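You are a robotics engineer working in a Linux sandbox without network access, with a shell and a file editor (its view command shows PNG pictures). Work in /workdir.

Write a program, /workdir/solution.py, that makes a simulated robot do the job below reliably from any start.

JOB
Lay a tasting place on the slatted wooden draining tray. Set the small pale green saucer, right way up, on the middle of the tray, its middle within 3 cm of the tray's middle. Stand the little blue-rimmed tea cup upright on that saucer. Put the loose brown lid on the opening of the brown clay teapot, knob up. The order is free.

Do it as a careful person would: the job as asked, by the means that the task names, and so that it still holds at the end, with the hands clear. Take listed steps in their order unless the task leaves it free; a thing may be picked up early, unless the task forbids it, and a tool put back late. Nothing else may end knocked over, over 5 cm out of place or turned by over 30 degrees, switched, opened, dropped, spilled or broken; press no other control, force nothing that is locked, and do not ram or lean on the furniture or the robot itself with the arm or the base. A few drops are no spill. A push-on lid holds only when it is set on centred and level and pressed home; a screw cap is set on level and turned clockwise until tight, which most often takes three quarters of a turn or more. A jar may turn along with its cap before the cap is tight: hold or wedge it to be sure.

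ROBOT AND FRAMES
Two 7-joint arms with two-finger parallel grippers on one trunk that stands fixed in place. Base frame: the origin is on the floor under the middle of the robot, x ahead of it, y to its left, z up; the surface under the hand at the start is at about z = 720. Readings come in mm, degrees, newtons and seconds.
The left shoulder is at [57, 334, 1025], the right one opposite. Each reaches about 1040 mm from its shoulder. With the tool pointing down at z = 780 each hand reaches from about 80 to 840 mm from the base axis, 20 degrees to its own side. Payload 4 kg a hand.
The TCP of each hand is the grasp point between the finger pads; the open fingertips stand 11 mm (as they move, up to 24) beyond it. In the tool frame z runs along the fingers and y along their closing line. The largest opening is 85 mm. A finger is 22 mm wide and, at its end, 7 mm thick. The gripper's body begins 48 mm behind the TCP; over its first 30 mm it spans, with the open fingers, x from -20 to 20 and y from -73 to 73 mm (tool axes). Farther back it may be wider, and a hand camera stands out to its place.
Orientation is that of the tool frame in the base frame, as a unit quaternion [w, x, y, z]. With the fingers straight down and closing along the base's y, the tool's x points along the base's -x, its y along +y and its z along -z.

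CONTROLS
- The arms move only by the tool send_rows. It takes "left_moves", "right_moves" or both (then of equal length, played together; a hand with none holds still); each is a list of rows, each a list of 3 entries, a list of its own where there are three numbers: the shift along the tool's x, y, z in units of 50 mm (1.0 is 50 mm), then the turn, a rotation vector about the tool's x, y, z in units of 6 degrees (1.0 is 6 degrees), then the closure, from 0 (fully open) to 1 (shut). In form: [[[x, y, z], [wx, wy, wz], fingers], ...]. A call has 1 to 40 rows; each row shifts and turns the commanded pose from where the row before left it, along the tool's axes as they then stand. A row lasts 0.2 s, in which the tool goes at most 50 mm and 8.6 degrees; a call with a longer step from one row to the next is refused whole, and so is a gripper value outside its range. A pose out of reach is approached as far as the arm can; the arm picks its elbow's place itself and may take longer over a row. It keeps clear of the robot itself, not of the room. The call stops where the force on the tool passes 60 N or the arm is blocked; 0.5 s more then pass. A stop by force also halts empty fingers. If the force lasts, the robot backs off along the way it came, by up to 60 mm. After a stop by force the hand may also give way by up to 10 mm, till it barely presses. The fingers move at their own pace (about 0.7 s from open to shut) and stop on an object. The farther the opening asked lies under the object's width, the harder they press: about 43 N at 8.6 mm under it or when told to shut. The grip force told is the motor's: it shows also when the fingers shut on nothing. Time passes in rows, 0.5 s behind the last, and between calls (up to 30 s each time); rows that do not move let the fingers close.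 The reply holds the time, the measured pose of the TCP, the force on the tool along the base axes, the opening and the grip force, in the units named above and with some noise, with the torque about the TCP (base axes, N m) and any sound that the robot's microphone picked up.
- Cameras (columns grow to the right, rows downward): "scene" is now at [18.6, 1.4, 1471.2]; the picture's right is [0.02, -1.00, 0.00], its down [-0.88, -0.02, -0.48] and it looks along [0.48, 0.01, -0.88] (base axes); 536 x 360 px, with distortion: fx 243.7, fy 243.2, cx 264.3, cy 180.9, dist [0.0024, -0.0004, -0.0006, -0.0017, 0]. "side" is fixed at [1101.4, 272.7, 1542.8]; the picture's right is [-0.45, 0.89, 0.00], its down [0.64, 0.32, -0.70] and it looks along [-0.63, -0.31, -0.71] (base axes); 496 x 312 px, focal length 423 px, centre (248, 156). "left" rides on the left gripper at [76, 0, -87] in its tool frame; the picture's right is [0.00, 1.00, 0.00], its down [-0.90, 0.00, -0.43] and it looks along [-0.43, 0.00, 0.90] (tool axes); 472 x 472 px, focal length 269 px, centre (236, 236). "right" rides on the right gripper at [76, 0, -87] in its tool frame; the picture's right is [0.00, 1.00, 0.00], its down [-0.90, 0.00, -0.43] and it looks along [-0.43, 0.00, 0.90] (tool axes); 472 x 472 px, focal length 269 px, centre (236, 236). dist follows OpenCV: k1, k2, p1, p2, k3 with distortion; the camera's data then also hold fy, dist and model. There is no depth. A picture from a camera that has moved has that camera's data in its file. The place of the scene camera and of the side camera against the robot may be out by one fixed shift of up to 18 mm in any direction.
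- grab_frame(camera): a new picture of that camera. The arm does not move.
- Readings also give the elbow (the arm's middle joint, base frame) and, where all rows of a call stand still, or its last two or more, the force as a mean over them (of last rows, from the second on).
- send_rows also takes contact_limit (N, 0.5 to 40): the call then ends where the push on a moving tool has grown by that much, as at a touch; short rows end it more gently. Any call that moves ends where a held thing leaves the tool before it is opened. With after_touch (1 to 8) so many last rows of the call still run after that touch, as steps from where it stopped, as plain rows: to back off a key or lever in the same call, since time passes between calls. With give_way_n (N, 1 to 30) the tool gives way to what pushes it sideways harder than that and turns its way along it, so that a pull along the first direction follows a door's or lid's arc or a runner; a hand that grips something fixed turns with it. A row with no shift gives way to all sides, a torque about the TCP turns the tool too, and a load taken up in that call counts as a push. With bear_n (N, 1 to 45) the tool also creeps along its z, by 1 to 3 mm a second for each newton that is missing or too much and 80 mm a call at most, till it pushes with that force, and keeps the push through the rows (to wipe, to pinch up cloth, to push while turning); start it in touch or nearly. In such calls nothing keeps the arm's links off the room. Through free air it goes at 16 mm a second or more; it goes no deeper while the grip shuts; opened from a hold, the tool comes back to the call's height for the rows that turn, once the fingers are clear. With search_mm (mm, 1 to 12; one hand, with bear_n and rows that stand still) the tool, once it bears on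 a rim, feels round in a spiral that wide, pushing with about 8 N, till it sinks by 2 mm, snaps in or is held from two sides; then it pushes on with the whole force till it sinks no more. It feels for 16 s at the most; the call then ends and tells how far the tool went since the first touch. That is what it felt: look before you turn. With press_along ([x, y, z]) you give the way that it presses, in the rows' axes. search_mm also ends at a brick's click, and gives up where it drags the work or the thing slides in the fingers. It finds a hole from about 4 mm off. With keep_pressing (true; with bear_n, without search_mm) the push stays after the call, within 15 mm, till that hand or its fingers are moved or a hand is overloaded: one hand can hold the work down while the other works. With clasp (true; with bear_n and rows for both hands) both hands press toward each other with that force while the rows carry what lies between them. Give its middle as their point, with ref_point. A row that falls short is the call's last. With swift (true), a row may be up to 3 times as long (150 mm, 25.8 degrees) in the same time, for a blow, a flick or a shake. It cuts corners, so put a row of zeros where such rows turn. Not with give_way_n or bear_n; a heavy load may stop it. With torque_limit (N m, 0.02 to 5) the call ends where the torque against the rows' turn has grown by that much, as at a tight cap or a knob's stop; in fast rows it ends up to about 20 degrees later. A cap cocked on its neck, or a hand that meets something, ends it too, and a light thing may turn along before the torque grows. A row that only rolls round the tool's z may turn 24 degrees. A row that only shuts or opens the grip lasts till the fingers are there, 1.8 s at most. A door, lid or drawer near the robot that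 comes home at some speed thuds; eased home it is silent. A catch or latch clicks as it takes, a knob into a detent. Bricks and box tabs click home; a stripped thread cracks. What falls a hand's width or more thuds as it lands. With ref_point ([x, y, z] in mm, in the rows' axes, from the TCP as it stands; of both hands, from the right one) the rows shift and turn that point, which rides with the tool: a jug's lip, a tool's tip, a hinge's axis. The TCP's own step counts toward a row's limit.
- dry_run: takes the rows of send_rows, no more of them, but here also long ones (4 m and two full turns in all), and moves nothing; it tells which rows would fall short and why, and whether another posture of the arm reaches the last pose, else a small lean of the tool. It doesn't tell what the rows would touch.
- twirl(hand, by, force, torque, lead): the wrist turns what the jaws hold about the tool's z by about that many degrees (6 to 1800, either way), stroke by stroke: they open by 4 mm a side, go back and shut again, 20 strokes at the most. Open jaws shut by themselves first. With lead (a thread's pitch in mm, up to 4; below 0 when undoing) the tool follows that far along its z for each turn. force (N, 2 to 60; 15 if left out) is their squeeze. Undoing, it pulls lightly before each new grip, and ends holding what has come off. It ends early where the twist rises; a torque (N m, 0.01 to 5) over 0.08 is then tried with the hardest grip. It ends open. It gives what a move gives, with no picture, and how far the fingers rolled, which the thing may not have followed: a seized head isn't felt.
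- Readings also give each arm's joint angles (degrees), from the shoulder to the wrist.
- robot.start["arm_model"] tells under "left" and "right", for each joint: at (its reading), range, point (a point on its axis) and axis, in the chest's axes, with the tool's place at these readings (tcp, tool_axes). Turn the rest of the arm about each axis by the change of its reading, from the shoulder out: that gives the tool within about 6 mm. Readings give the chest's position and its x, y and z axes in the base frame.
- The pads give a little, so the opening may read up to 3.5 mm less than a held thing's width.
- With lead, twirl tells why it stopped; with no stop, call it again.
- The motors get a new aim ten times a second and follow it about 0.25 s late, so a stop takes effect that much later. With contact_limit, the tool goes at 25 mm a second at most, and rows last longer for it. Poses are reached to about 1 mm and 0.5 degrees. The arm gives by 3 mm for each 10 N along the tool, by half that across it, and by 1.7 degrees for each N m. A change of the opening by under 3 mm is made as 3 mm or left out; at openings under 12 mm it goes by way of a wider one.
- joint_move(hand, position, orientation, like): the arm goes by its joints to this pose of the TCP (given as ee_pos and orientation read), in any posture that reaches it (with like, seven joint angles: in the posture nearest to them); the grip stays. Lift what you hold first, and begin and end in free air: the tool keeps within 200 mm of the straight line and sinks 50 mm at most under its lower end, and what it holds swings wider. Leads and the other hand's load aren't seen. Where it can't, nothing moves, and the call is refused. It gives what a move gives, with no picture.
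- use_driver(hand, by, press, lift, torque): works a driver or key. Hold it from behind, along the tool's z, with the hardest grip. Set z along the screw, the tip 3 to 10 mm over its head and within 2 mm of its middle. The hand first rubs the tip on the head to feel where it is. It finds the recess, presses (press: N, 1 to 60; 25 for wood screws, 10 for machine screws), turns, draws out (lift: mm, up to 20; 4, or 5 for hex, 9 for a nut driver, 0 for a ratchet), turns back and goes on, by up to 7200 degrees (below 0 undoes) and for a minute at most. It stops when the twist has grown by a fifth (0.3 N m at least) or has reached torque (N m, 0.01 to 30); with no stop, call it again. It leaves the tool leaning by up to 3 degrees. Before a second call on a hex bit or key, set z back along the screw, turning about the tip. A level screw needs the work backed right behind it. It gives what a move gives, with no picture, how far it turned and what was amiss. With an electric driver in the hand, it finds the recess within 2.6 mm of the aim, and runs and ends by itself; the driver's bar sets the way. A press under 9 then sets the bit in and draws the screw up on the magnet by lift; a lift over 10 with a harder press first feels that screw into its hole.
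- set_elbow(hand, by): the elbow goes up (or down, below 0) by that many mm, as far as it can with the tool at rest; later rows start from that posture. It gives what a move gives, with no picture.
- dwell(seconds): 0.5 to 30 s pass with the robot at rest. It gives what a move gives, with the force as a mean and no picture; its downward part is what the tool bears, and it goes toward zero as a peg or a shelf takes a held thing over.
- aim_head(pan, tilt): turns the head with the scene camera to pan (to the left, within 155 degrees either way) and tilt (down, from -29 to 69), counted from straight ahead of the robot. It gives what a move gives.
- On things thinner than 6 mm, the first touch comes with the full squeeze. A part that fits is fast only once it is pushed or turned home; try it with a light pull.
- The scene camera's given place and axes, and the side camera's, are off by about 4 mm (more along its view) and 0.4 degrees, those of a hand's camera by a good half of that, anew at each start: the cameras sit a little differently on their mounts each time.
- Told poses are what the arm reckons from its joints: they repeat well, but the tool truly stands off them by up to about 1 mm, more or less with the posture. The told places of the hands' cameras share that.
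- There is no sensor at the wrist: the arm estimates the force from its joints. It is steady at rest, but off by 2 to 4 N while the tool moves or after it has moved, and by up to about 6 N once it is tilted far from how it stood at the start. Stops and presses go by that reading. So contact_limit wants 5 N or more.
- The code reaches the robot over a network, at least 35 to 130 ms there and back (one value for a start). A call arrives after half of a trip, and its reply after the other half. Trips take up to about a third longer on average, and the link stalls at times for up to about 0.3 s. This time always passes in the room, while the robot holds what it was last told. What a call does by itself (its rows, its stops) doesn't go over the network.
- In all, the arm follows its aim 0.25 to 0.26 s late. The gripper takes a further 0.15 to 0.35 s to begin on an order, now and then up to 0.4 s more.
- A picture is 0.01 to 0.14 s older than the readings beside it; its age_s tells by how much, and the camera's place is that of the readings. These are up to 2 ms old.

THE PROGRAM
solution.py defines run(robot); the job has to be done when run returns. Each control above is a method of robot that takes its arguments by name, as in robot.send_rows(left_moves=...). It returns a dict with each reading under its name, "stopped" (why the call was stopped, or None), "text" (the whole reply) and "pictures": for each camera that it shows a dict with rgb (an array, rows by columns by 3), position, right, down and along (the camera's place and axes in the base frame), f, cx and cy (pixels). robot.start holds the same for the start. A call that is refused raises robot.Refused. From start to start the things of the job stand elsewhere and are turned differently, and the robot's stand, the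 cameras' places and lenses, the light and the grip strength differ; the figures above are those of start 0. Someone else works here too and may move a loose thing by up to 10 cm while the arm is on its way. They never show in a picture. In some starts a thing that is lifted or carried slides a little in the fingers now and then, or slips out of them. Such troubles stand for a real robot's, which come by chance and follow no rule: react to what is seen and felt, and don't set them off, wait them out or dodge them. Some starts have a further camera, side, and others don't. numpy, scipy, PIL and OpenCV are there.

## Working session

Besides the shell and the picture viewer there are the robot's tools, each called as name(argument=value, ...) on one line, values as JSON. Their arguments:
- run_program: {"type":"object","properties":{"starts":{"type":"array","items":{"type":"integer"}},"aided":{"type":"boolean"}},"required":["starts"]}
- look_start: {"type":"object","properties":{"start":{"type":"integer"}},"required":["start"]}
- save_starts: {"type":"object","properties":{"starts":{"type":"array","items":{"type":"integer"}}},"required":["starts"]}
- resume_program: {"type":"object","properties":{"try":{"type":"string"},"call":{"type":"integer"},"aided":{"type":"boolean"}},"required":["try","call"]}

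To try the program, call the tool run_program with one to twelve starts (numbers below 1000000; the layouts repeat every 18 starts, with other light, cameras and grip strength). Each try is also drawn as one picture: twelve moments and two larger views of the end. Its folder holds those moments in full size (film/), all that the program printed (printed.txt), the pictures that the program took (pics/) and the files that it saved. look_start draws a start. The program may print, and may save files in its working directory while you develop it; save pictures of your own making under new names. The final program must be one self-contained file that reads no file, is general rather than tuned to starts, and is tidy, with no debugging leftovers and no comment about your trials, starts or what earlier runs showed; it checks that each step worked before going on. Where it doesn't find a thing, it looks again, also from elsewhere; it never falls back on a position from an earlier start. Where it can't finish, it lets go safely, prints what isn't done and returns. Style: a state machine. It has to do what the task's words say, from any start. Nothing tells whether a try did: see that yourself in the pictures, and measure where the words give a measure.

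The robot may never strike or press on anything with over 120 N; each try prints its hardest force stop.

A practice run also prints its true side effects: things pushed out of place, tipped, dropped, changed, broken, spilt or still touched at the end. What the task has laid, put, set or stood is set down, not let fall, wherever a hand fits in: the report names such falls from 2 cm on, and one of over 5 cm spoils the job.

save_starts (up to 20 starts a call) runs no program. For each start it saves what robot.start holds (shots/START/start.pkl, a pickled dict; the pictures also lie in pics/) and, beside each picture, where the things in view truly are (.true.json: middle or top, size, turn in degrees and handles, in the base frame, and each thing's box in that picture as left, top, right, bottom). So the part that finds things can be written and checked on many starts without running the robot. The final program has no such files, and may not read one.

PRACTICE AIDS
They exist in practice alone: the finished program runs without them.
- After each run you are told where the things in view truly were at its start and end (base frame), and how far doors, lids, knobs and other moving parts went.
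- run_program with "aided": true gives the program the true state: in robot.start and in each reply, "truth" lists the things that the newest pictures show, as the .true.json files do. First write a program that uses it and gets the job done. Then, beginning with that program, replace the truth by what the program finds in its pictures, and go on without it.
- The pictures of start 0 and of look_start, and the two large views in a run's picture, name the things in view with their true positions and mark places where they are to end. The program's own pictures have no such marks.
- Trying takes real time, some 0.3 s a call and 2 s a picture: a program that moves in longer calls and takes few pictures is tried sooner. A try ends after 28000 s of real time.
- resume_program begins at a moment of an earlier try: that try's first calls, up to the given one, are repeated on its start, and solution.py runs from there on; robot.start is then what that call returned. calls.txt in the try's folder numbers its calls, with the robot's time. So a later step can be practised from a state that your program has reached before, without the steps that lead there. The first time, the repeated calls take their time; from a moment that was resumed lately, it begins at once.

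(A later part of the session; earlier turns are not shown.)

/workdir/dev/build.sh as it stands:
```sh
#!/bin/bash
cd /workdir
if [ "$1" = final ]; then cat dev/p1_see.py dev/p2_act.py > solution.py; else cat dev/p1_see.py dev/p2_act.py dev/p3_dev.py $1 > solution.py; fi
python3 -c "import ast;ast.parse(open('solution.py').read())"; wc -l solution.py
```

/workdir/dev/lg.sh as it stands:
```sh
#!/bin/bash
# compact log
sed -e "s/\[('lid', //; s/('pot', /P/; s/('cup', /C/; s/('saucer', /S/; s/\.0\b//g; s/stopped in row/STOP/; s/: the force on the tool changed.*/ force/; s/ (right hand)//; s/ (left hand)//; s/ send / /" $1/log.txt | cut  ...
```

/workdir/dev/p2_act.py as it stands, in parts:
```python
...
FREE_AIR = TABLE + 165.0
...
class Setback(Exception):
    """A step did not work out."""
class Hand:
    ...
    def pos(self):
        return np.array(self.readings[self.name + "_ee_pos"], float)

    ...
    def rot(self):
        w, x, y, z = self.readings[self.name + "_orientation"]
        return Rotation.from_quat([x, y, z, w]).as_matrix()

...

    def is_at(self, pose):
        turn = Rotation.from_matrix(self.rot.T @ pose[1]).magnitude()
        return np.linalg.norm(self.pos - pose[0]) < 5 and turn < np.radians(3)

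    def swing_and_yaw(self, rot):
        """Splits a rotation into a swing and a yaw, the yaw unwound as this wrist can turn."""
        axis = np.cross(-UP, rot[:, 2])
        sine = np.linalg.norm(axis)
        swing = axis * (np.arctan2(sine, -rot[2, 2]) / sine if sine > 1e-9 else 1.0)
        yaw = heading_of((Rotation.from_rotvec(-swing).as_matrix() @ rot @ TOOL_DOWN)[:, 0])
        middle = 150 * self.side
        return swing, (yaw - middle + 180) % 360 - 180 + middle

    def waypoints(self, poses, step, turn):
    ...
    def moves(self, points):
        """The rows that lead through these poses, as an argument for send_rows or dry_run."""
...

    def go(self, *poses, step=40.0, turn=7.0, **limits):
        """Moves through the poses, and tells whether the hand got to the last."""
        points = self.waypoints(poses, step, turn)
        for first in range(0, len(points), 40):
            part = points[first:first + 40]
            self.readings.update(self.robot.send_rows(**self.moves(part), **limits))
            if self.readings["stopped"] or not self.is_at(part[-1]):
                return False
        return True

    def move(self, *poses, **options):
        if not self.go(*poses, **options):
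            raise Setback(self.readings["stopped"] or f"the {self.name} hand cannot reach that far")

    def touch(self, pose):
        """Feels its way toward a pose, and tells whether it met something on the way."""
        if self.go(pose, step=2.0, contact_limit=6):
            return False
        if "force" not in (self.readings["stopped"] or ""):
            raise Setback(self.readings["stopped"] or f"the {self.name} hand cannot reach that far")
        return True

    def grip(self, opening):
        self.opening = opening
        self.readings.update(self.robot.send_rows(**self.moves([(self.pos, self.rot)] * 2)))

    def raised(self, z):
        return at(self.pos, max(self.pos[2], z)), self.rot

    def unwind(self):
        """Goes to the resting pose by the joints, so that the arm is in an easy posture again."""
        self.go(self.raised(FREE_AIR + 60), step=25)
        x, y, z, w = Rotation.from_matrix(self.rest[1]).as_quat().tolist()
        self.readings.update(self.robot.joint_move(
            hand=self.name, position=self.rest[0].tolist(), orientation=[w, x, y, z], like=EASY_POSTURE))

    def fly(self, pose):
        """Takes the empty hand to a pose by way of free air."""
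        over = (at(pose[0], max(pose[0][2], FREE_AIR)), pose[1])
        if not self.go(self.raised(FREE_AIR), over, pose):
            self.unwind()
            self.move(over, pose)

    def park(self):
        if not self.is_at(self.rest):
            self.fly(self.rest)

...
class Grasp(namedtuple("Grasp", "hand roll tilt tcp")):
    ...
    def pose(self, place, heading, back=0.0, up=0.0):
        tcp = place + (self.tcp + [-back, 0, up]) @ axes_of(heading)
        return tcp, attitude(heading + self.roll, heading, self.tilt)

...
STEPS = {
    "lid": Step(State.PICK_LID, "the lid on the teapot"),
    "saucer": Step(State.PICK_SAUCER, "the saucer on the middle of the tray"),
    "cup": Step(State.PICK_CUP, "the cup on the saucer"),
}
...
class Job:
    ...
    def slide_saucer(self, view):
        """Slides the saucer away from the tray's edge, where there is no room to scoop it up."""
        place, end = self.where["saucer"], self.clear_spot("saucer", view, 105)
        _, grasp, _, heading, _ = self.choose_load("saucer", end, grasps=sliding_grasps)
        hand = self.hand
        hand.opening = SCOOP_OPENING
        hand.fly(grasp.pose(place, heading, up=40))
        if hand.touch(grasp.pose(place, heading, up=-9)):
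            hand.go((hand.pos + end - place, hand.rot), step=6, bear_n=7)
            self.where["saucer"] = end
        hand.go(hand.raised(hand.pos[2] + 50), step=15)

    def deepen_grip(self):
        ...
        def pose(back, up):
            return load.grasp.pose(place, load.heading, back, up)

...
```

run_program(starts=[230,234,238,240,241,242,243,244,245,246], aided=true)

```text
start 230: the program ran to its end; ended at 154 s after 80 calls; force stops 0; side effects: none; picture: runs/022_start230/film.png
truly, at the start (base frame, mm): saucer middle [406.0, -314.0, 726.0], turned 122.0 degrees; slatted tea tray top top [700.0, -125.0, 755.0], turned -90.0 degrees; tea cup middle [389.0, -167.0, 741.0], turned 78.0 degrees; teapot lid middle [476.0, 94.0, 740.0], turned -179.0 degrees; clay teapot middle [581.0, 333.0, 760.0], turned -159.0 degrees; leaf dish middle [780.0, 245.0, 738.0], turned -90.0 degrees; slatted tea tray middle [700.0, -125.0, 737.0], turned -90.0 degrees
truly, at the end (base frame, mm): saucer middle [695.0, -131.0, 761.0], turned 108.0 degrees; slatted tea tray top top [700.0, -125.0, 755.0], turned -90.0 degrees; tea cup middle [696.0, -131.0, 788.0], turned 99.0 degrees; teapot lid middle [476.0, 94.0, 740.0], turned -179.0 degrees; clay teapot middle [581.0, 333.0, 760.0], turned -159.0 degrees; tea cloth middle [562.0, -621.0, 723.0], its own corners [[414.0, -500.0, 723.0], [438.0, -759.0, 724.0], [700.0, -738.0, 724.0], [676.0, -480.0, 726.0]], 100% lying open
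STAND_CUP: dev drop

start 234: the program ran to its end; ended at 153 s after 89 calls; force stops 0; side effects: none; picture: runs/022_start234/film.png
truly, at the start (base frame, mm): saucer middle [523.0, -409.0, 726.0], turned 74.0 degrees; slatted tea tray top top [772.0, -100.0, 755.0], turned -90.0 degrees; tea cup middle [529.0, 114.0, 741.0], turned 126.0 degrees; teapot lid middle [416.0, 117.0, 740.0], turned -5.0 degrees; clay teapot middle [547.0, 313.0, 760.0], turned 115.0 degrees; slatted tea tray middle [772.0, -100.0, 737.0], turned -90.0 degrees
truly, at the end (base frame, mm): saucer middle [766.0, -108.0, 761.0], turned 73.0 degrees; slatted tea tray top top [772.0, -100.0, 755.0], turned -90.0 degrees; tea cup middle [766.0, -108.0, 788.0], turned 92.0 degrees; teapot lid middle [416.0, 117.0, 740.0], turned -5.0 degrees; clay teapot middle [547.0, 313.0, 760.0], turned 115.0 degrees; tea cloth middle [562.0, -621.0, 723.0], its own corners [[414.0, -500.0, 723.0], [438.0, -759.0, 724.0], [700.0, -739.0, 724.0], [676.0, -480.0, 726.0]], 100% lying open
STAND_CUP: dev drop
PICK_CUP: the cup is not where it was

start 238: the program ran to its end; ended at 201 s after 96 calls; force stops 0; side effects: none; picture: runs/022_start238/film.png
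truly, at the start (base frame, mm): saucer middle [638.0, -403.0, 726.0], turned 28.0 degrees; slatted tea tray top top [746.0, -100.0, 755.0], turned -90.0 degrees; tea cup middle [406.0, -122.0, 741.0], turned -158.0 degrees; teapot lid middle [429.0, 46.0, 740.0], turned 83.0 degrees; clay teapot middle [608.0, 341.0, 760.0], turned -139.0 degrees; slatted tea tray middle [746.0, -100.0, 737.0], turned -90.0 degrees; tea cloth middle [562.0, -621.0, 723.0], its own corners [[414.0, -500.0, 723.0], [438.0, -759.0, 724.0], [700.0, -738.0, 724.0], [676.0, -480.0, 726.0]], 100% lying open
truly, at the end (base frame, mm): saucer middle [744.0, -94.0, 761.0], turned 24.0 degrees; slatted tea tray top top [746.0, -100.0, 755.0], turned -90.0 degrees; tea cup middle [745.0, -95.0, 788.0], turned -140.0 degrees; teapot lid middle [429.0, 46.0, 740.0], turned 83.0 degrees; clay teapot middle [608.0, 341.0, 760.0], turned -139.0 degrees; tea cloth middle [562.0, -621.0, 723.0], its own corners [[414.0, -500.0, 723.0], [438.0, -759.0, 724.0], [700.0, -738.0, 724.0], [676.0, -480.0, 726.0]], 100% lying open
STAND_CUP: dev drop

start 240: the program ran to its end; ended at 230 s after 116 calls; force stops 0; side effects: none; picture: runs/022_start240/film.png
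truly, at the start (base frame, mm): saucer middle [494.0, -316.0, 726.0], turned -23.0 degrees; slatted tea tray top top [787.0, -50.0, 755.0], turned -90.0 degrees; tea cup middle [487.0, -86.0, 741.0], turned -34.0 degrees; teapot lid middle [487.0, 271.0, 740.0], turned -95.0 degrees; clay teapot middle [729.0, 421.0, 760.0], turned -88.0 degrees; leaf dish middle [867.0, 320.0, 738.0], turned -90.0 degrees; slatted tea tray middle [787.0, -50.0, 737.0], turned -90.0 degrees
truly, at the end (base frame, mm): saucer middle [783.0, -50.0, 761.0], turned -78.0 degrees; slatted tea tray top top [787.0, -50.0, 755.0], turned -90.0 degrees; tea cup middle [783.0, -50.0, 788.0], turned -32.0 degrees; teapot lid middle [487.0, 271.0, 740.0], turned -95.0 degrees; clay teapot middle [729.0, 421.0, 760.0], turned -88.0 degrees; tea cloth middle [612.0, -571.0, 723.0], its own corners [[464.0, -450.0, 723.0], [488.0, -709.0, 724.0], [750.0, -688.0, 724.0], [726.0, -430.0, 726.0]], 100% lying open
STAND_CUP: dev drop

start 241: the program ran to its end; ended at 203 s after 107 calls; force stops 0; side effects: none; picture: runs/022_start241/film.png
truly, at the start (base frame, mm): saucer middle [447.0, -379.0, 726.0], turned -84.0 degrees; slatted tea tray top top [742.0, -150.0, 755.0], turned -90.0 degrees; tea cup middle [446.0, -55.0, 741.0], turned 113.0 degrees; teapot lid middle [416.0, 184.0, 740.0], turned 148.0 degrees; clay teapot middle [584.0, 277.0, 760.0], turned -59.0 degrees; slatted tea tray middle [742.0, -150.0, 737.0], turned -90.0 degrees; leaf dish middle [822.0, 220.0, 738.0], turned -90.0 degrees; slop bowl middle [840.0, -550.0, 760.0], turned -90.0 degrees; tea cloth middle [562.0, -671.0, 723.0], its own corners [[414.0, -550.0, 723.0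], [438.0, -809.0, 724.0], [700.0, -789.0, 724.0], [676.0, -530.0, 726.0]], 100% lying open
truly, at the end (base frame, mm): saucer middle [738.0, -153.0, 761.0], turned -10.0 degrees; slatted tea tray top top [742.0, -150.0, 755.0], turned -90.0 degrees; tea cup middle [738.0, -153.0, 788.0], turned 116.0 degrees; teapot lid middle [416.0, 184.0, 740.0], turned 148.0 degrees; clay teapot middle [584.0, 277.0, 760.0], turned -59.0 degrees; tea cloth middle [562.0, -671.0, 723.0], its own corners [[414.0, -550.0, 723.0], [438.0, -809.0, 724.0], [700.0, -789.0, 724.0], [676.0, -530.0, 726.0]], 100% lying open
STAND_CUP: dev drop
PICK_CUP: the cup is not where it was

start 242: the program ran to its end; ended at 198 s after 97 calls; force stops 0; side effects: none; picture: runs/022_start242/film.png
truly, at the start (base frame, mm): saucer middle [450.0, -294.0, 726.0], turned -42.0 degrees; slatted tea tray top top [739.0, -100.0, 755.0], turned -90.0 degrees; tea cup middle [496.0, 101.0, 741.0], turned -12.0 degrees; teapot lid middle [512.0, 6.0, 740.0], turned 86.0 degrees; clay teapot middle [461.0, 268.0, 760.0], turned -136.0 degrees; slatted tea tray middle [739.0, -100.0, 737.0], turned -90.0 degrees; leaf dish middle [819.0, 270.0, 738.0], turned -90.0 degrees
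truly, at the end (base frame, mm): saucer middle [735.0, -100.0, 761.0], turned 31.0 degrees; slatted tea tray top top [739.0, -100.0, 755.0], turned -90.0 degrees; tea cup middle [735.0, -100.0, 788.0], turned -92.0 degrees; teapot lid middle [512.0, 6.0, 740.0], turned 86.0 degrees; clay teapot middle [461.0, 268.0, 760.0], turned -136.0 degrees; tea cloth middle [562.0, -621.0, 723.0], its own corners [[414.0, -500.0, 723.0], [438.0, -759.0, 724.0], [700.0, -738.0, 724.0], [676.0, -480.0, 726.0]], 100% lying open
LAY_SAUCER: the right hand cannot reach that far
RECOVER: the right hand cannot reach that far
STAND_CUP: dev drop

start 243: the program ran to its end; ended at 162 s after 87 calls; force stops 0; side effects: none; picture: runs/022_start243/film.png
truly, at the start (base frame, mm): saucer middle [487.0, -222.0, 726.0], turned -171.0 degrees; slatted tea tray top top [759.0, -50.0, 755.0], turned -90.0 degrees; tea cup middle [474.0, -25.0, 741.0], turned -156.0 degrees; teapot lid middle [389.0, 182.0, 740.0], turned 163.0 degrees; clay teapot middle [561.0, 444.0, 760.0], turned 16.0 degrees; slatted tea tray middle [759.0, -50.0, 737.0], turned -90.0 degrees; leaf dish middle [839.0, 320.0, 738.0], turned -90.0 degrees
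truly, at the end (base frame, mm): saucer middle [752.0, -54.0, 761.0], turned 121.0 degrees; slatted tea tray top top [759.0, -50.0, 755.0], turned -90.0 degrees; tea cup middle [753.0, -54.0, 788.0], turned -101.0 degrees; teapot lid middle [389.0, 182.0, 740.0], turned 163.0 degrees; clay teapot middle [561.0, 444.0, 760.0], turned 16.0 degrees; tea cloth middle [562.0, -571.0, 723.0], its own corners [[414.0, -450.0, 723.0], [438.0, -709.0, 724.0], [700.0, -689.0, 724.0], [676.0, -430.0, 726.0]], 100% lying open
STAND_CUP: stopped in row 5 (right hand): the held thing left the tool; the commanded pose is now the measured one
PICK_CUP: the cup is not where it was

start 244: the program ran to its end; ended at 151 s after 78 calls; force stops 0; side effects: none; picture: runs/022_start244/film.png
truly, at the start (base frame, mm): saucer middle [488.0, -379.0, 726.0], turned -7.0 degrees; slatted tea tray top top [754.0, -100.0, 755.0], turned -90.0 degrees; tea cup middle [400.0, 106.0, 741.0], turned -30.0 degrees; teapot lid middle [552.0, -99.0, 740.0], turned -148.0 degrees; clay teapot middle [461.0, 282.0, 760.0], turned 104.0 degrees; slatted tea tray middle [754.0, -100.0, 737.0], turned -90.0 degrees; leaf dish middle [834.0, 270.0, 738.0], turned -90.0 degrees
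truly, at the end (base frame, mm): saucer middle [748.0, -103.0, 761.0], turned -47.0 degrees; slatted tea tray top top [754.0, -100.0, 755.0], turned -90.0 degrees; tea cup middle [748.0, -103.0, 788.0], turned -61.0 degrees; teapot lid middle [552.0, -99.0, 740.0], turned -148.0 degrees; clay teapot middle [461.0, 282.0, 760.0], turned 104.0 degrees; tea cloth middle [562.0, -621.0, 723.0], its own corners [[414.0, -500.0, 723.0], [438.0, -759.0, 724.0], [700.0, -738.0, 724.0], [676.0, -480.0, 726.0]], 100% lying open
STAND_CUP: dev drop

start 245: the program ran to its end; ended at 179 s after 91 calls; force stops 0; side effects: none; picture: runs/022_start245/film.png
truly, at the start (base frame, mm): saucer middle [405.0, -198.0, 726.0], turned -70.0 degrees; slatted tea tray top top [700.0, -29.0, 755.0], turned -90.0 degrees; tea cup middle [384.0, 3.0, 741.0], turned 76.0 degrees; teapot lid middle [483.0, 164.0, 740.0], turned -52.0 degrees; clay teapot middle [568.0, 400.0, 760.0], turned -166.0 degrees; leaf dish middle [780.0, 341.0, 738.0], turned -90.0 degrees; slatted tea tray middle [700.0, -29.0, 737.0], turned -90.0 degrees
truly, at the end (base frame, mm): saucer middle [697.0, -26.0, 761.0], turned 20.0 degrees; slatted tea tray top top [700.0, -29.0, 755.0], turned -90.0 degrees; tea cup middle [697.0, -26.0, 788.0], turned 101.0 degrees; teapot lid middle [483.0, 164.0, 740.0], turned -52.0 degrees; clay teapot middle [568.0, 400.0, 760.0], turned -166.0 degrees; tea cloth middle [562.0, -621.0, 723.0], its own corners [[414.0, -500.0, 723.0], [438.0, -759.0, 724.0], [700.0, -739.0, 724.0], [676.0, -480.0, 726.0]], 100% lying open
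PICK_SAUCER: the saucer is not where it was
STAND_CUP: dev drop

start 246: the program ran to its end; ended at 178 s after 94 calls; force stops 0; side effects: none; picture: runs/022_start246/film.png
truly, at the start (base frame, mm): saucer middle [434.0, -320.0, 726.0], turned 34.0 degrees; slatted tea tray top top [700.0, -84.0, 755.0], turned -90.0 degrees; tea cup middle [375.0, 17.0, 741.0], turned -92.0 degrees; teapot lid middle [388.0, 176.0, 740.0], turned -55.0 degrees; clay teapot middle [644.0, 293.0, 760.0], turned 95.0 degrees; leaf dish middle [780.0, 286.0, 738.0], turned -90.0 degrees; slatted tea tray middle [700.0, -84.0, 737.0], turned -90.0 degrees
truly, at the end (base frame, mm): saucer middle [694.0, -76.0, 761.0], turned 90.0 degrees; slatted tea tray top top [700.0, -84.0, 755.0], turned -90.0 degrees; tea cup middle [694.0, -76.0, 788.0], turned -88.0 degrees; teapot lid middle [388.0, 176.0, 740.0], turned -55.0 degrees; clay teapot middle [644.0, 293.0, 760.0], turned 95.0 degrees; tea cloth middle [562.0, -671.0, 723.0], its own corners [[414.0, -550.0, 723.0], [438.0, -809.0, 724.0], [700.0, -789.0, 724.0], [676.0, -530.0, 726.0]], 100% lying open
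STAND_CUP: dev drop
```

```bash
cd /workdir && for s in 230 234 238 240 241 242 243 244 245 246; do echo == $s; dev/lg.sh runs/022_start$s 250 | awk '/DROP|left the tool/{f=1} f' | grep  "SPOT cup\|STATE right\|PRINT\|CLEAR\|GAP" | cut -c1-75 | grep -v "dev drop" | head -7; done;  dev/lg.sh runs/022_start242 400 | grep -A22 "LOAD saucer" | grep -v PIC | head -24
```

```text
== 230
  SPOT cup True [614.8 -90.3 755. ] ([613, -91, 776], 0) None
  GAP cup 0.5 xyerr [ 0.2 -0.4]
  SPOT cup True [ 699.  -129.9  767. ] ([696, -131, 788], 0) None
  SPOT cup True [ 698.5 -128.6  767. ] ([696, -131, 788], 0) None
== 234
  SPOT cup True [689.9 -89.7 755. ] ([691, -91, 776], 0) None
PRINT PICK_CUP: the cup is not where it was
  SPOT cup True [676.4 -32.4 755. ] ([678, -33, 776], 0) None
  SPOT cup True [676.4 -32.4 755. ] ([678, -33, 776], 0) None
  GAP cup 0.2 xyerr [1.1 0.8]
  SPOT cup True [ 764.8 -107.   767. ] ([766, -108, 788], 0) None
  SPOT cup True [ 764.7 -106.8  767. ] ([766, -108, 788], 0) None
== 238
  SPOT cup True [659.7 -25.8 755. ] ([657, -26, 779], 61) Lying(score=0.479
STATE right_cup call 61
  SPOT cup True [659.4 -24.2 755. ] ([657, -26, 779], 61) Lying(score=0.771
  CLEAR cup [659.4 -24.2 755. ] [659.4 -24.2 755. ]
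  GAP cup 3.3 xyerr [0.1 0.8]
  SPOT cup True [657.7 -25.6 755. ] ([658, -24, 776], 0) None
  GAP cup 0 xyerr [ 1.2 -0.3]
== 240
  SPOT cup True [620.4 -31.  720. ] ([619, -30, 744], 61) Lying(score=0.589
STATE right_cup call 68
  SPOT cup True [619.8 -31.5 720. ] ([619, -30, 744], 61) Lying(score=0.890
  CLEAR cup [619.8 -31.5 720. ] [599.8 -31.5 720. ]
  GAP cup 0.6 xyerr [ 0.2 -0.4]
  SPOT cup True [599.2 -31.5 720. ] ([600, -32, 741], 0) None
  GAP cup 0.2 xyerr [ 1.7 -0.8]
== 241
  SPOT cup True [ 634.  -188.3  755. ] ([631, -188, 779], 61) Lying(score=0
  SPOT cup True [ 633.3 -187.1  755. ] ([631, -188, 779], 61) Lying(score=0
STATE right_cup call 62
  SPOT cup True [ 633.8 -188.6  755. ] ([631, -188, 779], 61) Lying(score=0
  CLEAR cup [ 633.8 -188.6  755. ] [ 651.1 -198.6  755. ]
  GAP cup 1.4 xyerr [-0.1 -0.4]
  SPOT cup True [ 649.2 -198.8  755. ] ([648, -196, 776], 0) None
== 242
  SPOT cup True [627.1 -83.  755. ] ([626, -82, 779], 61) Lying(score=0.545
STATE right_cup call 63
  SPOT cup True [628.2 -82.9 755. ] ([626, -82, 779], 61) Lying(score=0.669
  CLEAR cup [628.2 -82.9 755. ] [642.3 -68.7 755. ]
  GAP cup -0.1 xyerr [-0.1 -0.1]
  SPOT cup True [639.8 -67.8 755. ] ([640, -68, 776], 0) None
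  GAP cup 0.1 xyerr [ 0.6 -0.2]
== 243
PRINT STAND_CUP: STOP 5: the held thing left the tool; the commanded pose i
  SPOT cup True [474.2 -16.8 720. ] ([473, -19, 741], 0) None
PRINT PICK_CUP: the cup is not where it was
  SPOT cup True [420.3 -37.9 720. ] ([419, -40, 741], 0) None
  SPOT cup True [420.3 -38.2 720. ] ([419, -40, 741], 0) None
  GAP cup -0.9 xyerr [0.3 0.1]
  SPOT cup True [753.7 -52.2 767. ] ([753, -54, 788], 0) None
== 244
  SPOT cup True [ 668.6 -109.1  755. ] ([668, -109, 776], 0) None
  GAP cup -0.1 xyerr [0.5 0.1]
  SPOT cup True [ 748.7 -103.4  767. ] ([748, -103, 788], 0) None
  SPOT cup True [ 748.7 -103.2  767. ] ([748, -103, 788], 0) None
== 245
  SPOT cup True [582.  -42.5 755. ] ([582, -43, 776], 0) None
  GAP cup -0.1 xyerr [-0.2  0.4]
  SPOT cup True [696.7 -25.9 767. ] ([697, -26, 788], 0) None
  SPOT cup True [697.  -25.7 767. ] ([697, -26, 788], 0) None
== 246
  SPOT cup True [479.3 -78.4 720. ] ([479, -79, 744], 61) Lying(score=0.557
  SPOT cup True [479.8 -79.  720. ] ([479, -79, 744], 61) Lying(score=0.642
STATE right_cup call 59
  SPOT cup True [479.3 -78.5 720. ] ([479, -79, 744], 61) Lying(score=0.841
  CLEAR cup [479.3 -78.5 720. ] [479.3 -78.5 720. ]
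  GAP cup 1.6 xyerr [ 0.2 -0.7]
  SPOT cup True [480.2 -82.2 720. ] ([480, -79, 741], 0) None
  LOAD saucer right roll -90 tilt 50 hd -69 4
  18 right t44 [420.4, -216, 819] F [3.3, 1.9, -0.3] w 20.5 n 11 
  19 right t45 [424.5, -227.4, 767.2] F [2.6, 4.1, 2.4] w 20.5 n 3 
  20 right t48 [424, -225.9, 747.8] F [2.7, 4.2, 3.2] w 20.1 n 16 STOP 14 force
  21 right t49 [424, -226, 747.9] F [2.1, 5.2, 3.7] w 20.1 n 1 
  23 right t52 [434.8, -254.3, 748] F [1.6, 4.8, 4.6] w 20.1 n 11 
  24 right t53 [434.9, -256.3, 749.3] F [2.8, 1.8, 3.3] w 6.5 n 2 
  26 right t57 [464.6, -334.2, 834.7] F [-1.3, 3.2, 1.7] w 4.3 n 13 
  27 right t58 [464.1, -333.6, 833] F [-0.6, 1.1, 3.2] w 4.3 n 5 STOP 4 force
  28 right t59 [464.2, -333.6, 833] F [-0.5, 1.4, 3.1] w 13.9 n 2 
  29 right t61 [463.9, -334.5, 815] F [0.1, 3.2, 2.5] w 13.9 n 5 
  30 right t62 [463.7, -334.5, 814.5] F [-0.4, 2.7, 2.3] w 11.2 n 2 
  31 right t65 [439.9, -269.5, 782.3] F [3.6, -0.1, 0.3] w 11.2 n 12 
STATE lay_saucer call 31
  32 right t67 [438.6, -269.6, 846.2] F [3, 2.9, -2.3] w 11.2 n 7 
  33 right t74 [692.4, -102.2, 843.5] F [-0.3, 1.5, 0.2] w 11.2 n 30 
  34 right t80 [694.7, -102.3, 792.3] F [1, 2.3, 5.7] w 11.2 n 29 
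PRINT LAY_SAUCER: the right hand cannot reach that far
STATE recover call 34
  35 right t82 [695, -102.4, 840.3] F [2.9, 1.8, -1.6] w 11.2 n 6 
PRINT RECOVER: the right hand cannot reach that far
  36 right t88 [695.8, -103, 793.5] F [3.6, 3.7, 2.1] w 11.2 n 32 STOP 27 force
```

```bash
cd /workdir && python3 - <<'E'
p='dev/p2_act.py'; s=open(p).read()
def rep(a,b,new):
    global s
    i=s.index(a); j=s.index(b,i); s=s[:i]+new+s[j:]
def sub(a,b):
    global s
    assert s.count(a)==1,(a,s.count(a)); s=s.replace(a,b)
rep('    def is_at(self','    def swing_and_yaw','''    def is_at(self, pose, slack=4.0):
        turn = np.degrees(Rotation.from_matrix(self.rot.T @ pose[1]).magnitude())
        return np.linalg.norm(self.pos - pose[0]) < slack and turn < 0.6 * slack

''')
rep('    def go(self','    def grip(self','''    def go(self, *poses, step=40.0, turn=7.0, **limits):
        """Moves through the poses, and tells whether the hand got to the last, as near as a springy arm may."""
        points = self.waypoints(poses, step, turn)
        for first in range(0, len(points), 40):
            part = points[first:first + 40]
            self.readings.update(self.robot.send_rows(**self.moves(part), **limits))
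            if self.readings["stopped"] or not self.is_at(part[-1], 12):
                return False
        return True

    def hindrance(self):
        return Setback(self.readings["stopped"] or f"the {self.name} hand cannot reach that far")

    def move(self, *poses, **options):
        """Moves through the poses, and makes sure of the last."""
        for way in (poses, poses[-1:]):
            if not self.go(*way, **options):
                break
            if self.is_at(poses[-1]):
                return
        raise self.hindrance()

    def touch(self, pose):
        """Feels its way toward a pose, and tells whether it met something on the way."""
        if self.go(pose, step=2.0, contact_limit=6):
            return not self.is_at(pose)
        if "force" not in (self.readings["stopped"] or ""):
            raise self.hindrance()
        return True

''')
sub('''        if not self.go(self.raised(FREE_AIR), over, pose):
            self.unwind()
            self.move(over, pose)
''','''        try:
            self.move(self.raised(FREE_AIR), over, pose)
        except Setback:
            self.unwind()
            self.move(over, pose)
''')
sub("        hand.go(hand.raised(hand.pos[2] + 50), step=15)\n","        hand.move(hand.raised(hand.pos[2] + 50), step=15)\n")
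sub("if not self.is_at(self.rest):","if not self.is_at(self.rest, 20):")
open(p,'w').write(s)
E
cat > dev/x_drop_lid.py <<'E'

for _k in ('saucer', 'cup'): del STEPS[_k]
MOST_TRIES = 5
DROP_KIND, DROP_COUNT, DROP_AT, DROP_RANGE, DROP_TILT = 'lid', 2, 'share', (0.0, 1.0), (0, 30)
E
dev/build.sh "dev/x_drop.py dev/x_drop_lid.py"
```

```text
1250 solution.py
```

run_program(starts=[247,248,249,250,251,252,253,254,255,256], aided=true)

```text
start 247: the program ran to its end; ended at 239 s after 145 calls; force stops 0; side effects: brew pot lid was dropped, not set down; teapot lid was let fall 8 cm into its place; picture: runs/023_start247/film.png
truly, at the start (base frame, mm): saucer middle [465.0, -206.0, 726.0], turned -10.0 degrees; slatted tea tray top top [700.0, -8.0, 755.0], turned -90.0 degrees; tea cup middle [391.0, -7.0, 741.0], turned -137.0 degrees; teapot lid middle [498.0, 154.0, 740.0], turned -72.0 degrees; clay teapot middle [557.0, 331.0, 760.0], turned -172.0 degrees; leaf dish middle [780.0, 362.0, 738.0], turned -90.0 degrees; slatted tea tray middle [700.0, -8.0, 737.0], turned -90.0 degrees
truly, at the end (base frame, mm): saucer middle [465.0, -206.0, 726.0], turned -10.0 degrees; slatted tea tray top top [700.0, -8.0, 755.0], turned -90.0 degrees; tea cup middle [391.0, -7.0, 741.0], turned -137.0 degrees; teapot lid middle [480.0, 280.0, 755.0], turned -17.0 degrees; clay teapot middle [557.0, 332.0, 760.0], turned -173.0 degrees; tea cloth middle [562.0, -571.0, 723.0], its own corners [[414.0, -450.0, 723.0], [438.0, -709.0, 724.0], [700.0, -688.0, 724.0], [676.0, -430.0, 726.0]], 100% lying open
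PICK_LID: the lid is not where it was
SEAT_LID: dev drop
SEAT_LID: dev drop
PICK_LID: the lid is not to be seen
PICK_LID: the lid is not to be seen
Not done: the lid on the teapot.

start 248: the program ran to its end; ended at 115 s after 76 calls; force stops 0; side effects: none; picture: runs/023_start248/film.png
truly, at the start (base frame, mm): saucer middle [406.0, -314.0, 726.0], turned 122.0 degrees; slatted tea tray top top [700.0, -125.0, 755.0], turned -90.0 degrees; tea cup middle [389.0, -167.0, 741.0], turned 77.0 degrees; teapot lid middle [476.0, 94.0, 740.0], turned -179.0 degrees; clay teapot middle [581.0, 333.0, 760.0], turned -159.0 degrees; leaf dish middle [780.0, 245.0, 738.0], turned -90.0 degrees; slatted tea tray middle [700.0, -125.0, 737.0], turned -90.0 degrees
truly, at the end (base frame, mm): saucer middle [406.0, -314.0, 726.0], turned 122.0 degrees; slatted tea tray top top [700.0, -125.0, 755.0], turned -90.0 degrees; tea cup middle [389.0, -167.0, 741.0], turned 77.0 degrees; teapot lid middle [577.0, 333.0, 809.0], turned -134.0 degrees; clay teapot middle [581.0, 333.0, 760.0], turned -159.0 degrees; tea cloth middle [562.0, -621.0, 723.0], its own corners [[414.0, -500.0, 723.0], [438.0, -759.0, 724.0], [700.0, -739.0, 724.0], [676.0, -480.0, 726.0]], 100% lying open
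PICK_LID: the lid is not where it was
SEAT_LID: stopped in row 6 (left hand): the held thing left the tool; the commanded pose is now the measured one
SEAT_LID: dev drop

start 249: the program ran to its end; ended at 115 s after 66 calls; force stops 0; side effects: none; picture: runs/023_start249/film.png
truly, at the start (base frame, mm): saucer middle [435.0, -173.0, 726.0], turned 2.0 degrees; slatted tea tray top top [640.0, -100.0, 755.0], turned -90.0 degrees; tea cup middle [379.0, -15.0, 741.0], turned -4.0 degrees; teapot lid middle [408.0, 81.0, 740.0], turned -107.0 degrees; clay teapot middle [540.0, 246.0, 760.0], turned 88.0 degrees; slatted tea tray middle [640.0, -100.0, 737.0], turned -90.0 degrees; leaf dish middle [720.0, 270.0, 738.0], turned -90.0 degrees
truly, at the end (base frame, mm): saucer middle [435.0, -173.0, 726.0], turned 2.0 degrees; slatted tea tray top top [640.0, -100.0, 755.0], turned -90.0 degrees; tea cup middle [379.0, -15.0, 741.0], turned -4.0 degrees; teapot lid middle [540.0, 250.0, 809.0], turned -85.0 degrees; clay teapot middle [540.0, 246.0, 760.0], turned 88.0 degrees; tea cloth middle [562.0, -621.0, 723.0], its own corners [[414.0, -500.0, 723.0], [438.0, -759.0, 724.0], [700.0, -738.0, 724.0], [676.0, -480.0, 726.0]], 100% lying open
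SEAT_LID: dev drop
SEAT_LID: stopped in row 5 (left hand): the held thing left the tool; the commanded pose is now the measured one

start 250: the program ran to its end; ended at 119 s after 76 calls; force stops 0; side effects: none; picture: runs/023_start250/film.png
truly, at the start (base frame, mm): saucer middle [480.0, -278.0, 726.0], turned -138.0 degrees; slatted tea tray top top [710.0, -100.0, 755.0], turned -90.0 degrees; tea cup middle [491.0, 62.0, 741.0], turned 41.0 degrees; teapot lid middle [655.0, 183.0, 740.0], turned 114.0 degrees; clay teapot middle [723.0, 436.0, 760.0], turned -179.0 degrees; leaf dish middle [790.0, 270.0, 738.0], turned -90.0 degrees; slatted tea tray middle [710.0, -100.0, 737.0], turned -90.0 degrees
truly, at the end (base frame, mm): saucer middle [480.0, -278.0, 726.0], turned -138.0 degrees; slatted tea tray top top [710.0, -100.0, 755.0], turned -90.0 degrees; tea cup middle [491.0, 62.0, 741.0], turned 41.0 degrees; teapot lid middle [721.0, 437.0, 809.0], turned 147.0 degrees; clay teapot middle [725.0, 437.0, 760.0], turned -179.0 degrees; tea cloth middle [612.0, -621.0, 723.0], its own corners [[464.0, -500.0, 723.0], [488.0, -759.0, 724.0], [750.0, -738.0, 724.0], [726.0, -480.0, 726.0]], 100% lying open
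SEAT_LID: dev drop
SEAT_LID: dev drop

start 251: the program ran to its end; ended at 141 s after 80 calls; force stops 0; side effects: none; picture: runs/023_start251/film.png
truly, at the start (base frame, mm): saucer middle [347.0, -373.0, 726.0], turned -61.0 degrees; slatted tea tray top top [587.0, -150.0, 755.0], turned -90.0 degrees; tea cup middle [376.0, -185.0, 741.0], turned 9.0 degrees; teapot lid middle [363.0, -11.0, 740.0], turned -152.0 degrees; clay teapot middle [383.0, 280.0, 760.0], turned -118.0 degrees; slatted tea tray middle [587.0, -150.0, 737.0], turned -90.0 degrees; leaf dish middle [667.0, 220.0, 738.0], turned -90.0 degrees; tea cloth middle [512.0, -671.0, 723.0], its own corners [[364.0, -550.0, 723.0], [388.0, -809.0, 724.0], [650.0, -789.0, 724.0], [626.0, -530.0, 726.0]], 100% lying open; slop bowl middle [790.0, -550.0, 760.0], turned -90.0 degrees
truly, at the end (base frame, mm): saucer middle [347.0, -373.0, 726.0], turned -61.0 degrees; slatted tea tray top top [587.0, -150.0, 755.0], turned -90.0 degrees; tea cup middle [376.0, -185.0, 741.0], turned 9.0 degrees; teapot lid middle [379.0, 277.0, 809.0], turned 171.0 degrees; clay teapot middle [381.0, 281.0, 760.0], turned -124.0 degrees; tea cloth middle [512.0, -671.0, 723.0], its own corners [[364.0, -550.0, 723.0], [388.0, -809.0, 724.0], [650.0, -789.0, 724.0], [626.0, -530.0, 726.0]], 100% lying open
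SEAT_LID: dev drop
PICK_LID: the lid is not where it was
SEAT_LID: dev drop

start 252: the program ran to its end; ended at 276 s after 158 calls; force stops 0; side effects: brew pot lid was dropped, not set down; teapot lid was let fall 9 cm into its place; picture: runs/023_start252/film.png
truly, at the start (base frame, mm): saucer middle [523.0, -409.0, 726.0], turned 74.0 degrees; slatted tea tray top top [772.0, -100.0, 755.0], turned -90.0 degrees; tea cup middle [529.0, 114.0, 741.0], turned 126.0 degrees; teapot lid middle [416.0, 117.0, 740.0], turned -5.0 degrees; clay teapot middle [547.0, 313.0, 760.0], turned 115.0 degrees; slatted tea tray middle [772.0, -100.0, 737.0], turned -90.0 degrees; slop bowl middle [840.0, -500.0, 760.0], turned -90.0 degrees; leaf dish middle [852.0, 270.0, 738.0], turned -90.0 degrees; tea cloth middle [562.0, -621.0, 723.0], its own corners [[414.0, -500.0, 723.0], [438.0, -759.0, 724.0], [700.0, -739.0, 724.0], [676.0, -480.0, 726.0]], 100% lying open
truly, at the end (base frame, mm): saucer middle [523.0, -409.0, 726.0], turned 74.0 degrees; slatted tea tray top top [772.0, -100.0, 755.0], turned -90.0 degrees; tea cup middle [529.0, 114.0, 741.0], turned 126.0 degrees; teapot lid middle [425.0, 281.0, 741.0], turned -173.0 degrees; clay teapot middle [547.0, 313.0, 760.0], turned 115.0 degrees; tea cloth middle [562.0, -621.0, 723.0], its own corners [[414.0, -500.0, 723.0], [438.0, -759.0, 724.0], [700.0, -739.0, 724.0], [676.0, -480.0, 726.0]], 100% lying open
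SEAT_LID: dev drop
SEAT_LID: dev drop
PICK_LID: the lid is not to be seen
PICK_LID: the lid is not to be seen
PICK_LID: the lid is not to be seen
Not done: the lid on the teapot.

start 253: the program ran to its end; ended at 153 s after 87 calls; force stops 0; side effects: teapot lid was let fall 3 cm into its place; picture: runs/023_start253/film.png
truly, at the start (base frame, mm): saucer middle [414.0, -250.0, 726.0], turned -51.0 degrees; slatted tea tray top top [639.0, -50.0, 755.0], turned -90.0 degrees; tea cup middle [419.0, -85.0, 741.0], turned 68.0 degrees; teapot lid middle [417.0, 54.0, 740.0], turned 4.0 degrees; clay teapot middle [427.0, 332.0, 760.0], turned 90.0 degrees; leaf dish middle [719.0, 320.0, 738.0], turned -90.0 degrees; slatted tea tray middle [639.0, -50.0, 737.0], turned -90.0 degrees; tea cloth middle [562.0, -571.0, 723.0], its own corners [[414.0, -450.0, 723.0], [438.0, -709.0, 724.0], [700.0, -688.0, 724.0], [676.0, -430.0, 726.0]], 100% lying open
truly, at the end (base frame, mm): saucer middle [414.0, -250.0, 726.0], turned -51.0 degrees; slatted tea tray top top [639.0, -50.0, 755.0], turned -90.0 degrees; tea cup middle [419.0, -85.0, 741.0], turned 68.0 degrees; teapot lid middle [431.0, 65.0, 740.0], turned 9.0 degrees; clay teapot middle [427.0, 332.0, 760.0], turned 90.0 degrees; tea cloth middle [562.0, -571.0, 723.0], its own corners [[414.0, -450.0, 723.0], [438.0, -709.0, 724.0], [700.0, -688.0, 724.0], [676.0, -430.0, 726.0]], 100% lying open
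SEAT_LID: dev drop
SEAT_LID: stopped in row 4 (left hand): the held thing left the tool; the commanded pose is now the measured one
PICK_LID: the lid is not where it was
SEAT_LID: stopped in row 4 (left hand): the held thing left the tool; the commanded pose is now the measured one
SEAT_LID: stopped in row 6 (left hand): the held thing left the tool; the commanded pose is now the measured one
Not done: the lid on the teapot.

start 254: the program ran to its end; ended at 102 s after 64 calls; force stops 0; side effects: none; picture: runs/023_start254/film.png
truly, at the start (base frame, mm): saucer middle [578.0, -127.0, 726.0], turned 7.0 degrees; slatted tea tray top top [826.0, -50.0, 755.0], turned -90.0 degrees; tea cup middle [496.0, 95.0, 741.0], turned -144.0 degrees; teapot lid middle [602.0, 102.0, 740.0], turned -10.0 degrees; clay teapot middle [485.0, 355.0, 760.0], turned 159.0 degrees; slatted tea tray middle [826.0, -50.0, 737.0], turned -90.0 degrees
truly, at the end (base frame, mm): saucer middle [578.0, -127.0, 726.0], turned 7.0 degrees; slatted tea tray top top [826.0, -50.0, 755.0], turned -90.0 degrees; tea cup middle [496.0, 95.0, 741.0], turned -144.0 degrees; teapot lid middle [481.0, 357.0, 809.0], turned 19.0 degrees; clay teapot middle [485.0, 355.0, 760.0], turned 159.0 degrees; tea cloth middle [612.0, -571.0, 723.0], its own corners [[464.0, -450.0, 723.0], [488.0, -709.0, 724.0], [750.0, -688.0, 724.0], [726.0, -430.0, 726.0]], 100% lying open
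SEAT_LID: dev drop
SEAT_LID: dev drop

start 255: the program ran to its end; ended at 110 s after 64 calls; force stops 0; side effects: none; picture: runs/023_start255/film.png
truly, at the start (base frame, mm): saucer middle [449.0, -335.0, 726.0], turned 99.0 degrees; slatted tea tray top top [700.0, -231.0, 755.0], turned -90.0 degrees; tea cup middle [471.0, -452.0, 741.0], turned 96.0 degrees; teapot lid middle [471.0, -75.0, 740.0], turned 10.0 degrees; clay teapot middle [495.0, 321.0, 760.0], turned -94.0 degrees; slatted tea tray middle [700.0, -231.0, 737.0], turned -90.0 degrees; tea cloth middle [562.0, -671.0, 723.0], its own corners [[414.0, -550.0, 723.0], [438.0, -809.0, 724.0], [700.0, -789.0, 724.0], [676.0, -530.0, 726.0]], 100% lying open
truly, at the end (base frame, mm): saucer middle [449.0, -335.0, 726.0], turned 99.0 degrees; slatted tea tray top top [700.0, -231.0, 755.0], turned -90.0 degrees; tea cup middle [471.0, -452.0, 741.0], turned 96.0 degrees; teapot lid middle [495.0, 318.0, 809.0], turned 50.0 degrees; clay teapot middle [495.0, 321.0, 760.0], turned -94.0 degrees; tea cloth middle [562.0, -671.0, 723.0], its own corners [[414.0, -550.0, 723.0], [438.0, -809.0, 724.0], [700.0, -789.0, 724.0], [676.0, -530.0, 726.0]], 100% lying open
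SEAT_LID: dev drop
SEAT_LID: dev drop

start 256: the program ran to its end; ended at 100 s after 64 calls; force stops 0; side effects: none; picture: runs/023_start256/film.png
truly, at the start (base frame, mm): saucer middle [638.0, -403.0, 726.0], turned 28.0 degrees; slatted tea tray top top [746.0, -100.0, 755.0], turned -90.0 degrees; tea cup middle [406.0, -122.0, 741.0], turned -158.0 degrees; teapot lid middle [429.0, 46.0, 740.0], turned 83.0 degrees; clay teapot middle [608.0, 341.0, 760.0], turned -139.0 degrees; leaf dish middle [826.0, 270.0, 738.0], turned -90.0 degrees
truly, at the end (base frame, mm): saucer middle [638.0, -403.0, 726.0], turned 28.0 degrees; slatted tea tray top top [746.0, -100.0, 755.0], turned -90.0 degrees; tea cup middle [406.0, -122.0, 741.0], turned -158.0 degrees; teapot lid middle [606.0, 339.0, 809.0], turned 128.0 degrees; clay teapot middle [608.0, 341.0, 760.0], turned -139.0 degrees; tea cloth middle [562.0, -621.0, 723.0], its own corners [[414.0, -500.0, 723.0], [438.0, -759.0, 724.0], [700.0, -739.0, 724.0], [676.0, -480.0, 726.0]], 100% lying open
SEAT_LID: dev drop
SEAT_LID: dev drop
```

```bash
cd /workdir && ls && ls dev runs | tail -80 && wc -l dev/p1_see.py dev/p2_act.py
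```

```text
dev
pics
runs
shots
solution.py
start0
tools_list.py
015_start17
015_start21
015_start25
015_start6
015_start8
015_start9
016_start1
016_start10
016_start11
016_start16
016_start4
016_start8
017_start1
017_start11
017_start16
017_start20
017_start23
017_start8
018_start200
018_start201
018_start202
018_start203
018_start204
018_start205
018_start206
018_start207
018_start208
018_start209
018_start210
018_start211
019_start212
019_start213
019_start214
019_start215
019_start216
019_start217
019_start218
019_start219
019_start220
019_start221
020_start214
020_start215
020_start219
020_start220
020_start222
020_start223
020_start224
020_start225
020_start226
020_start229
021_start230
021_start231
021_start232
021_start233
021_start234
021_start235
021_start236
021_start237
021_start238
021_start239
022_start230
022_start234
022_start238
022_start240
022_start241
022_start242
022_start243
022_start244
022_start245
022_start246
023_start247
023_start248
023_start249
023_start250
023_start251
023_start252
023_start253
023_start254
023_start255
023_start256
  346 dev/p1_see.py
  803 dev/p2_act.py
 1149 total
```

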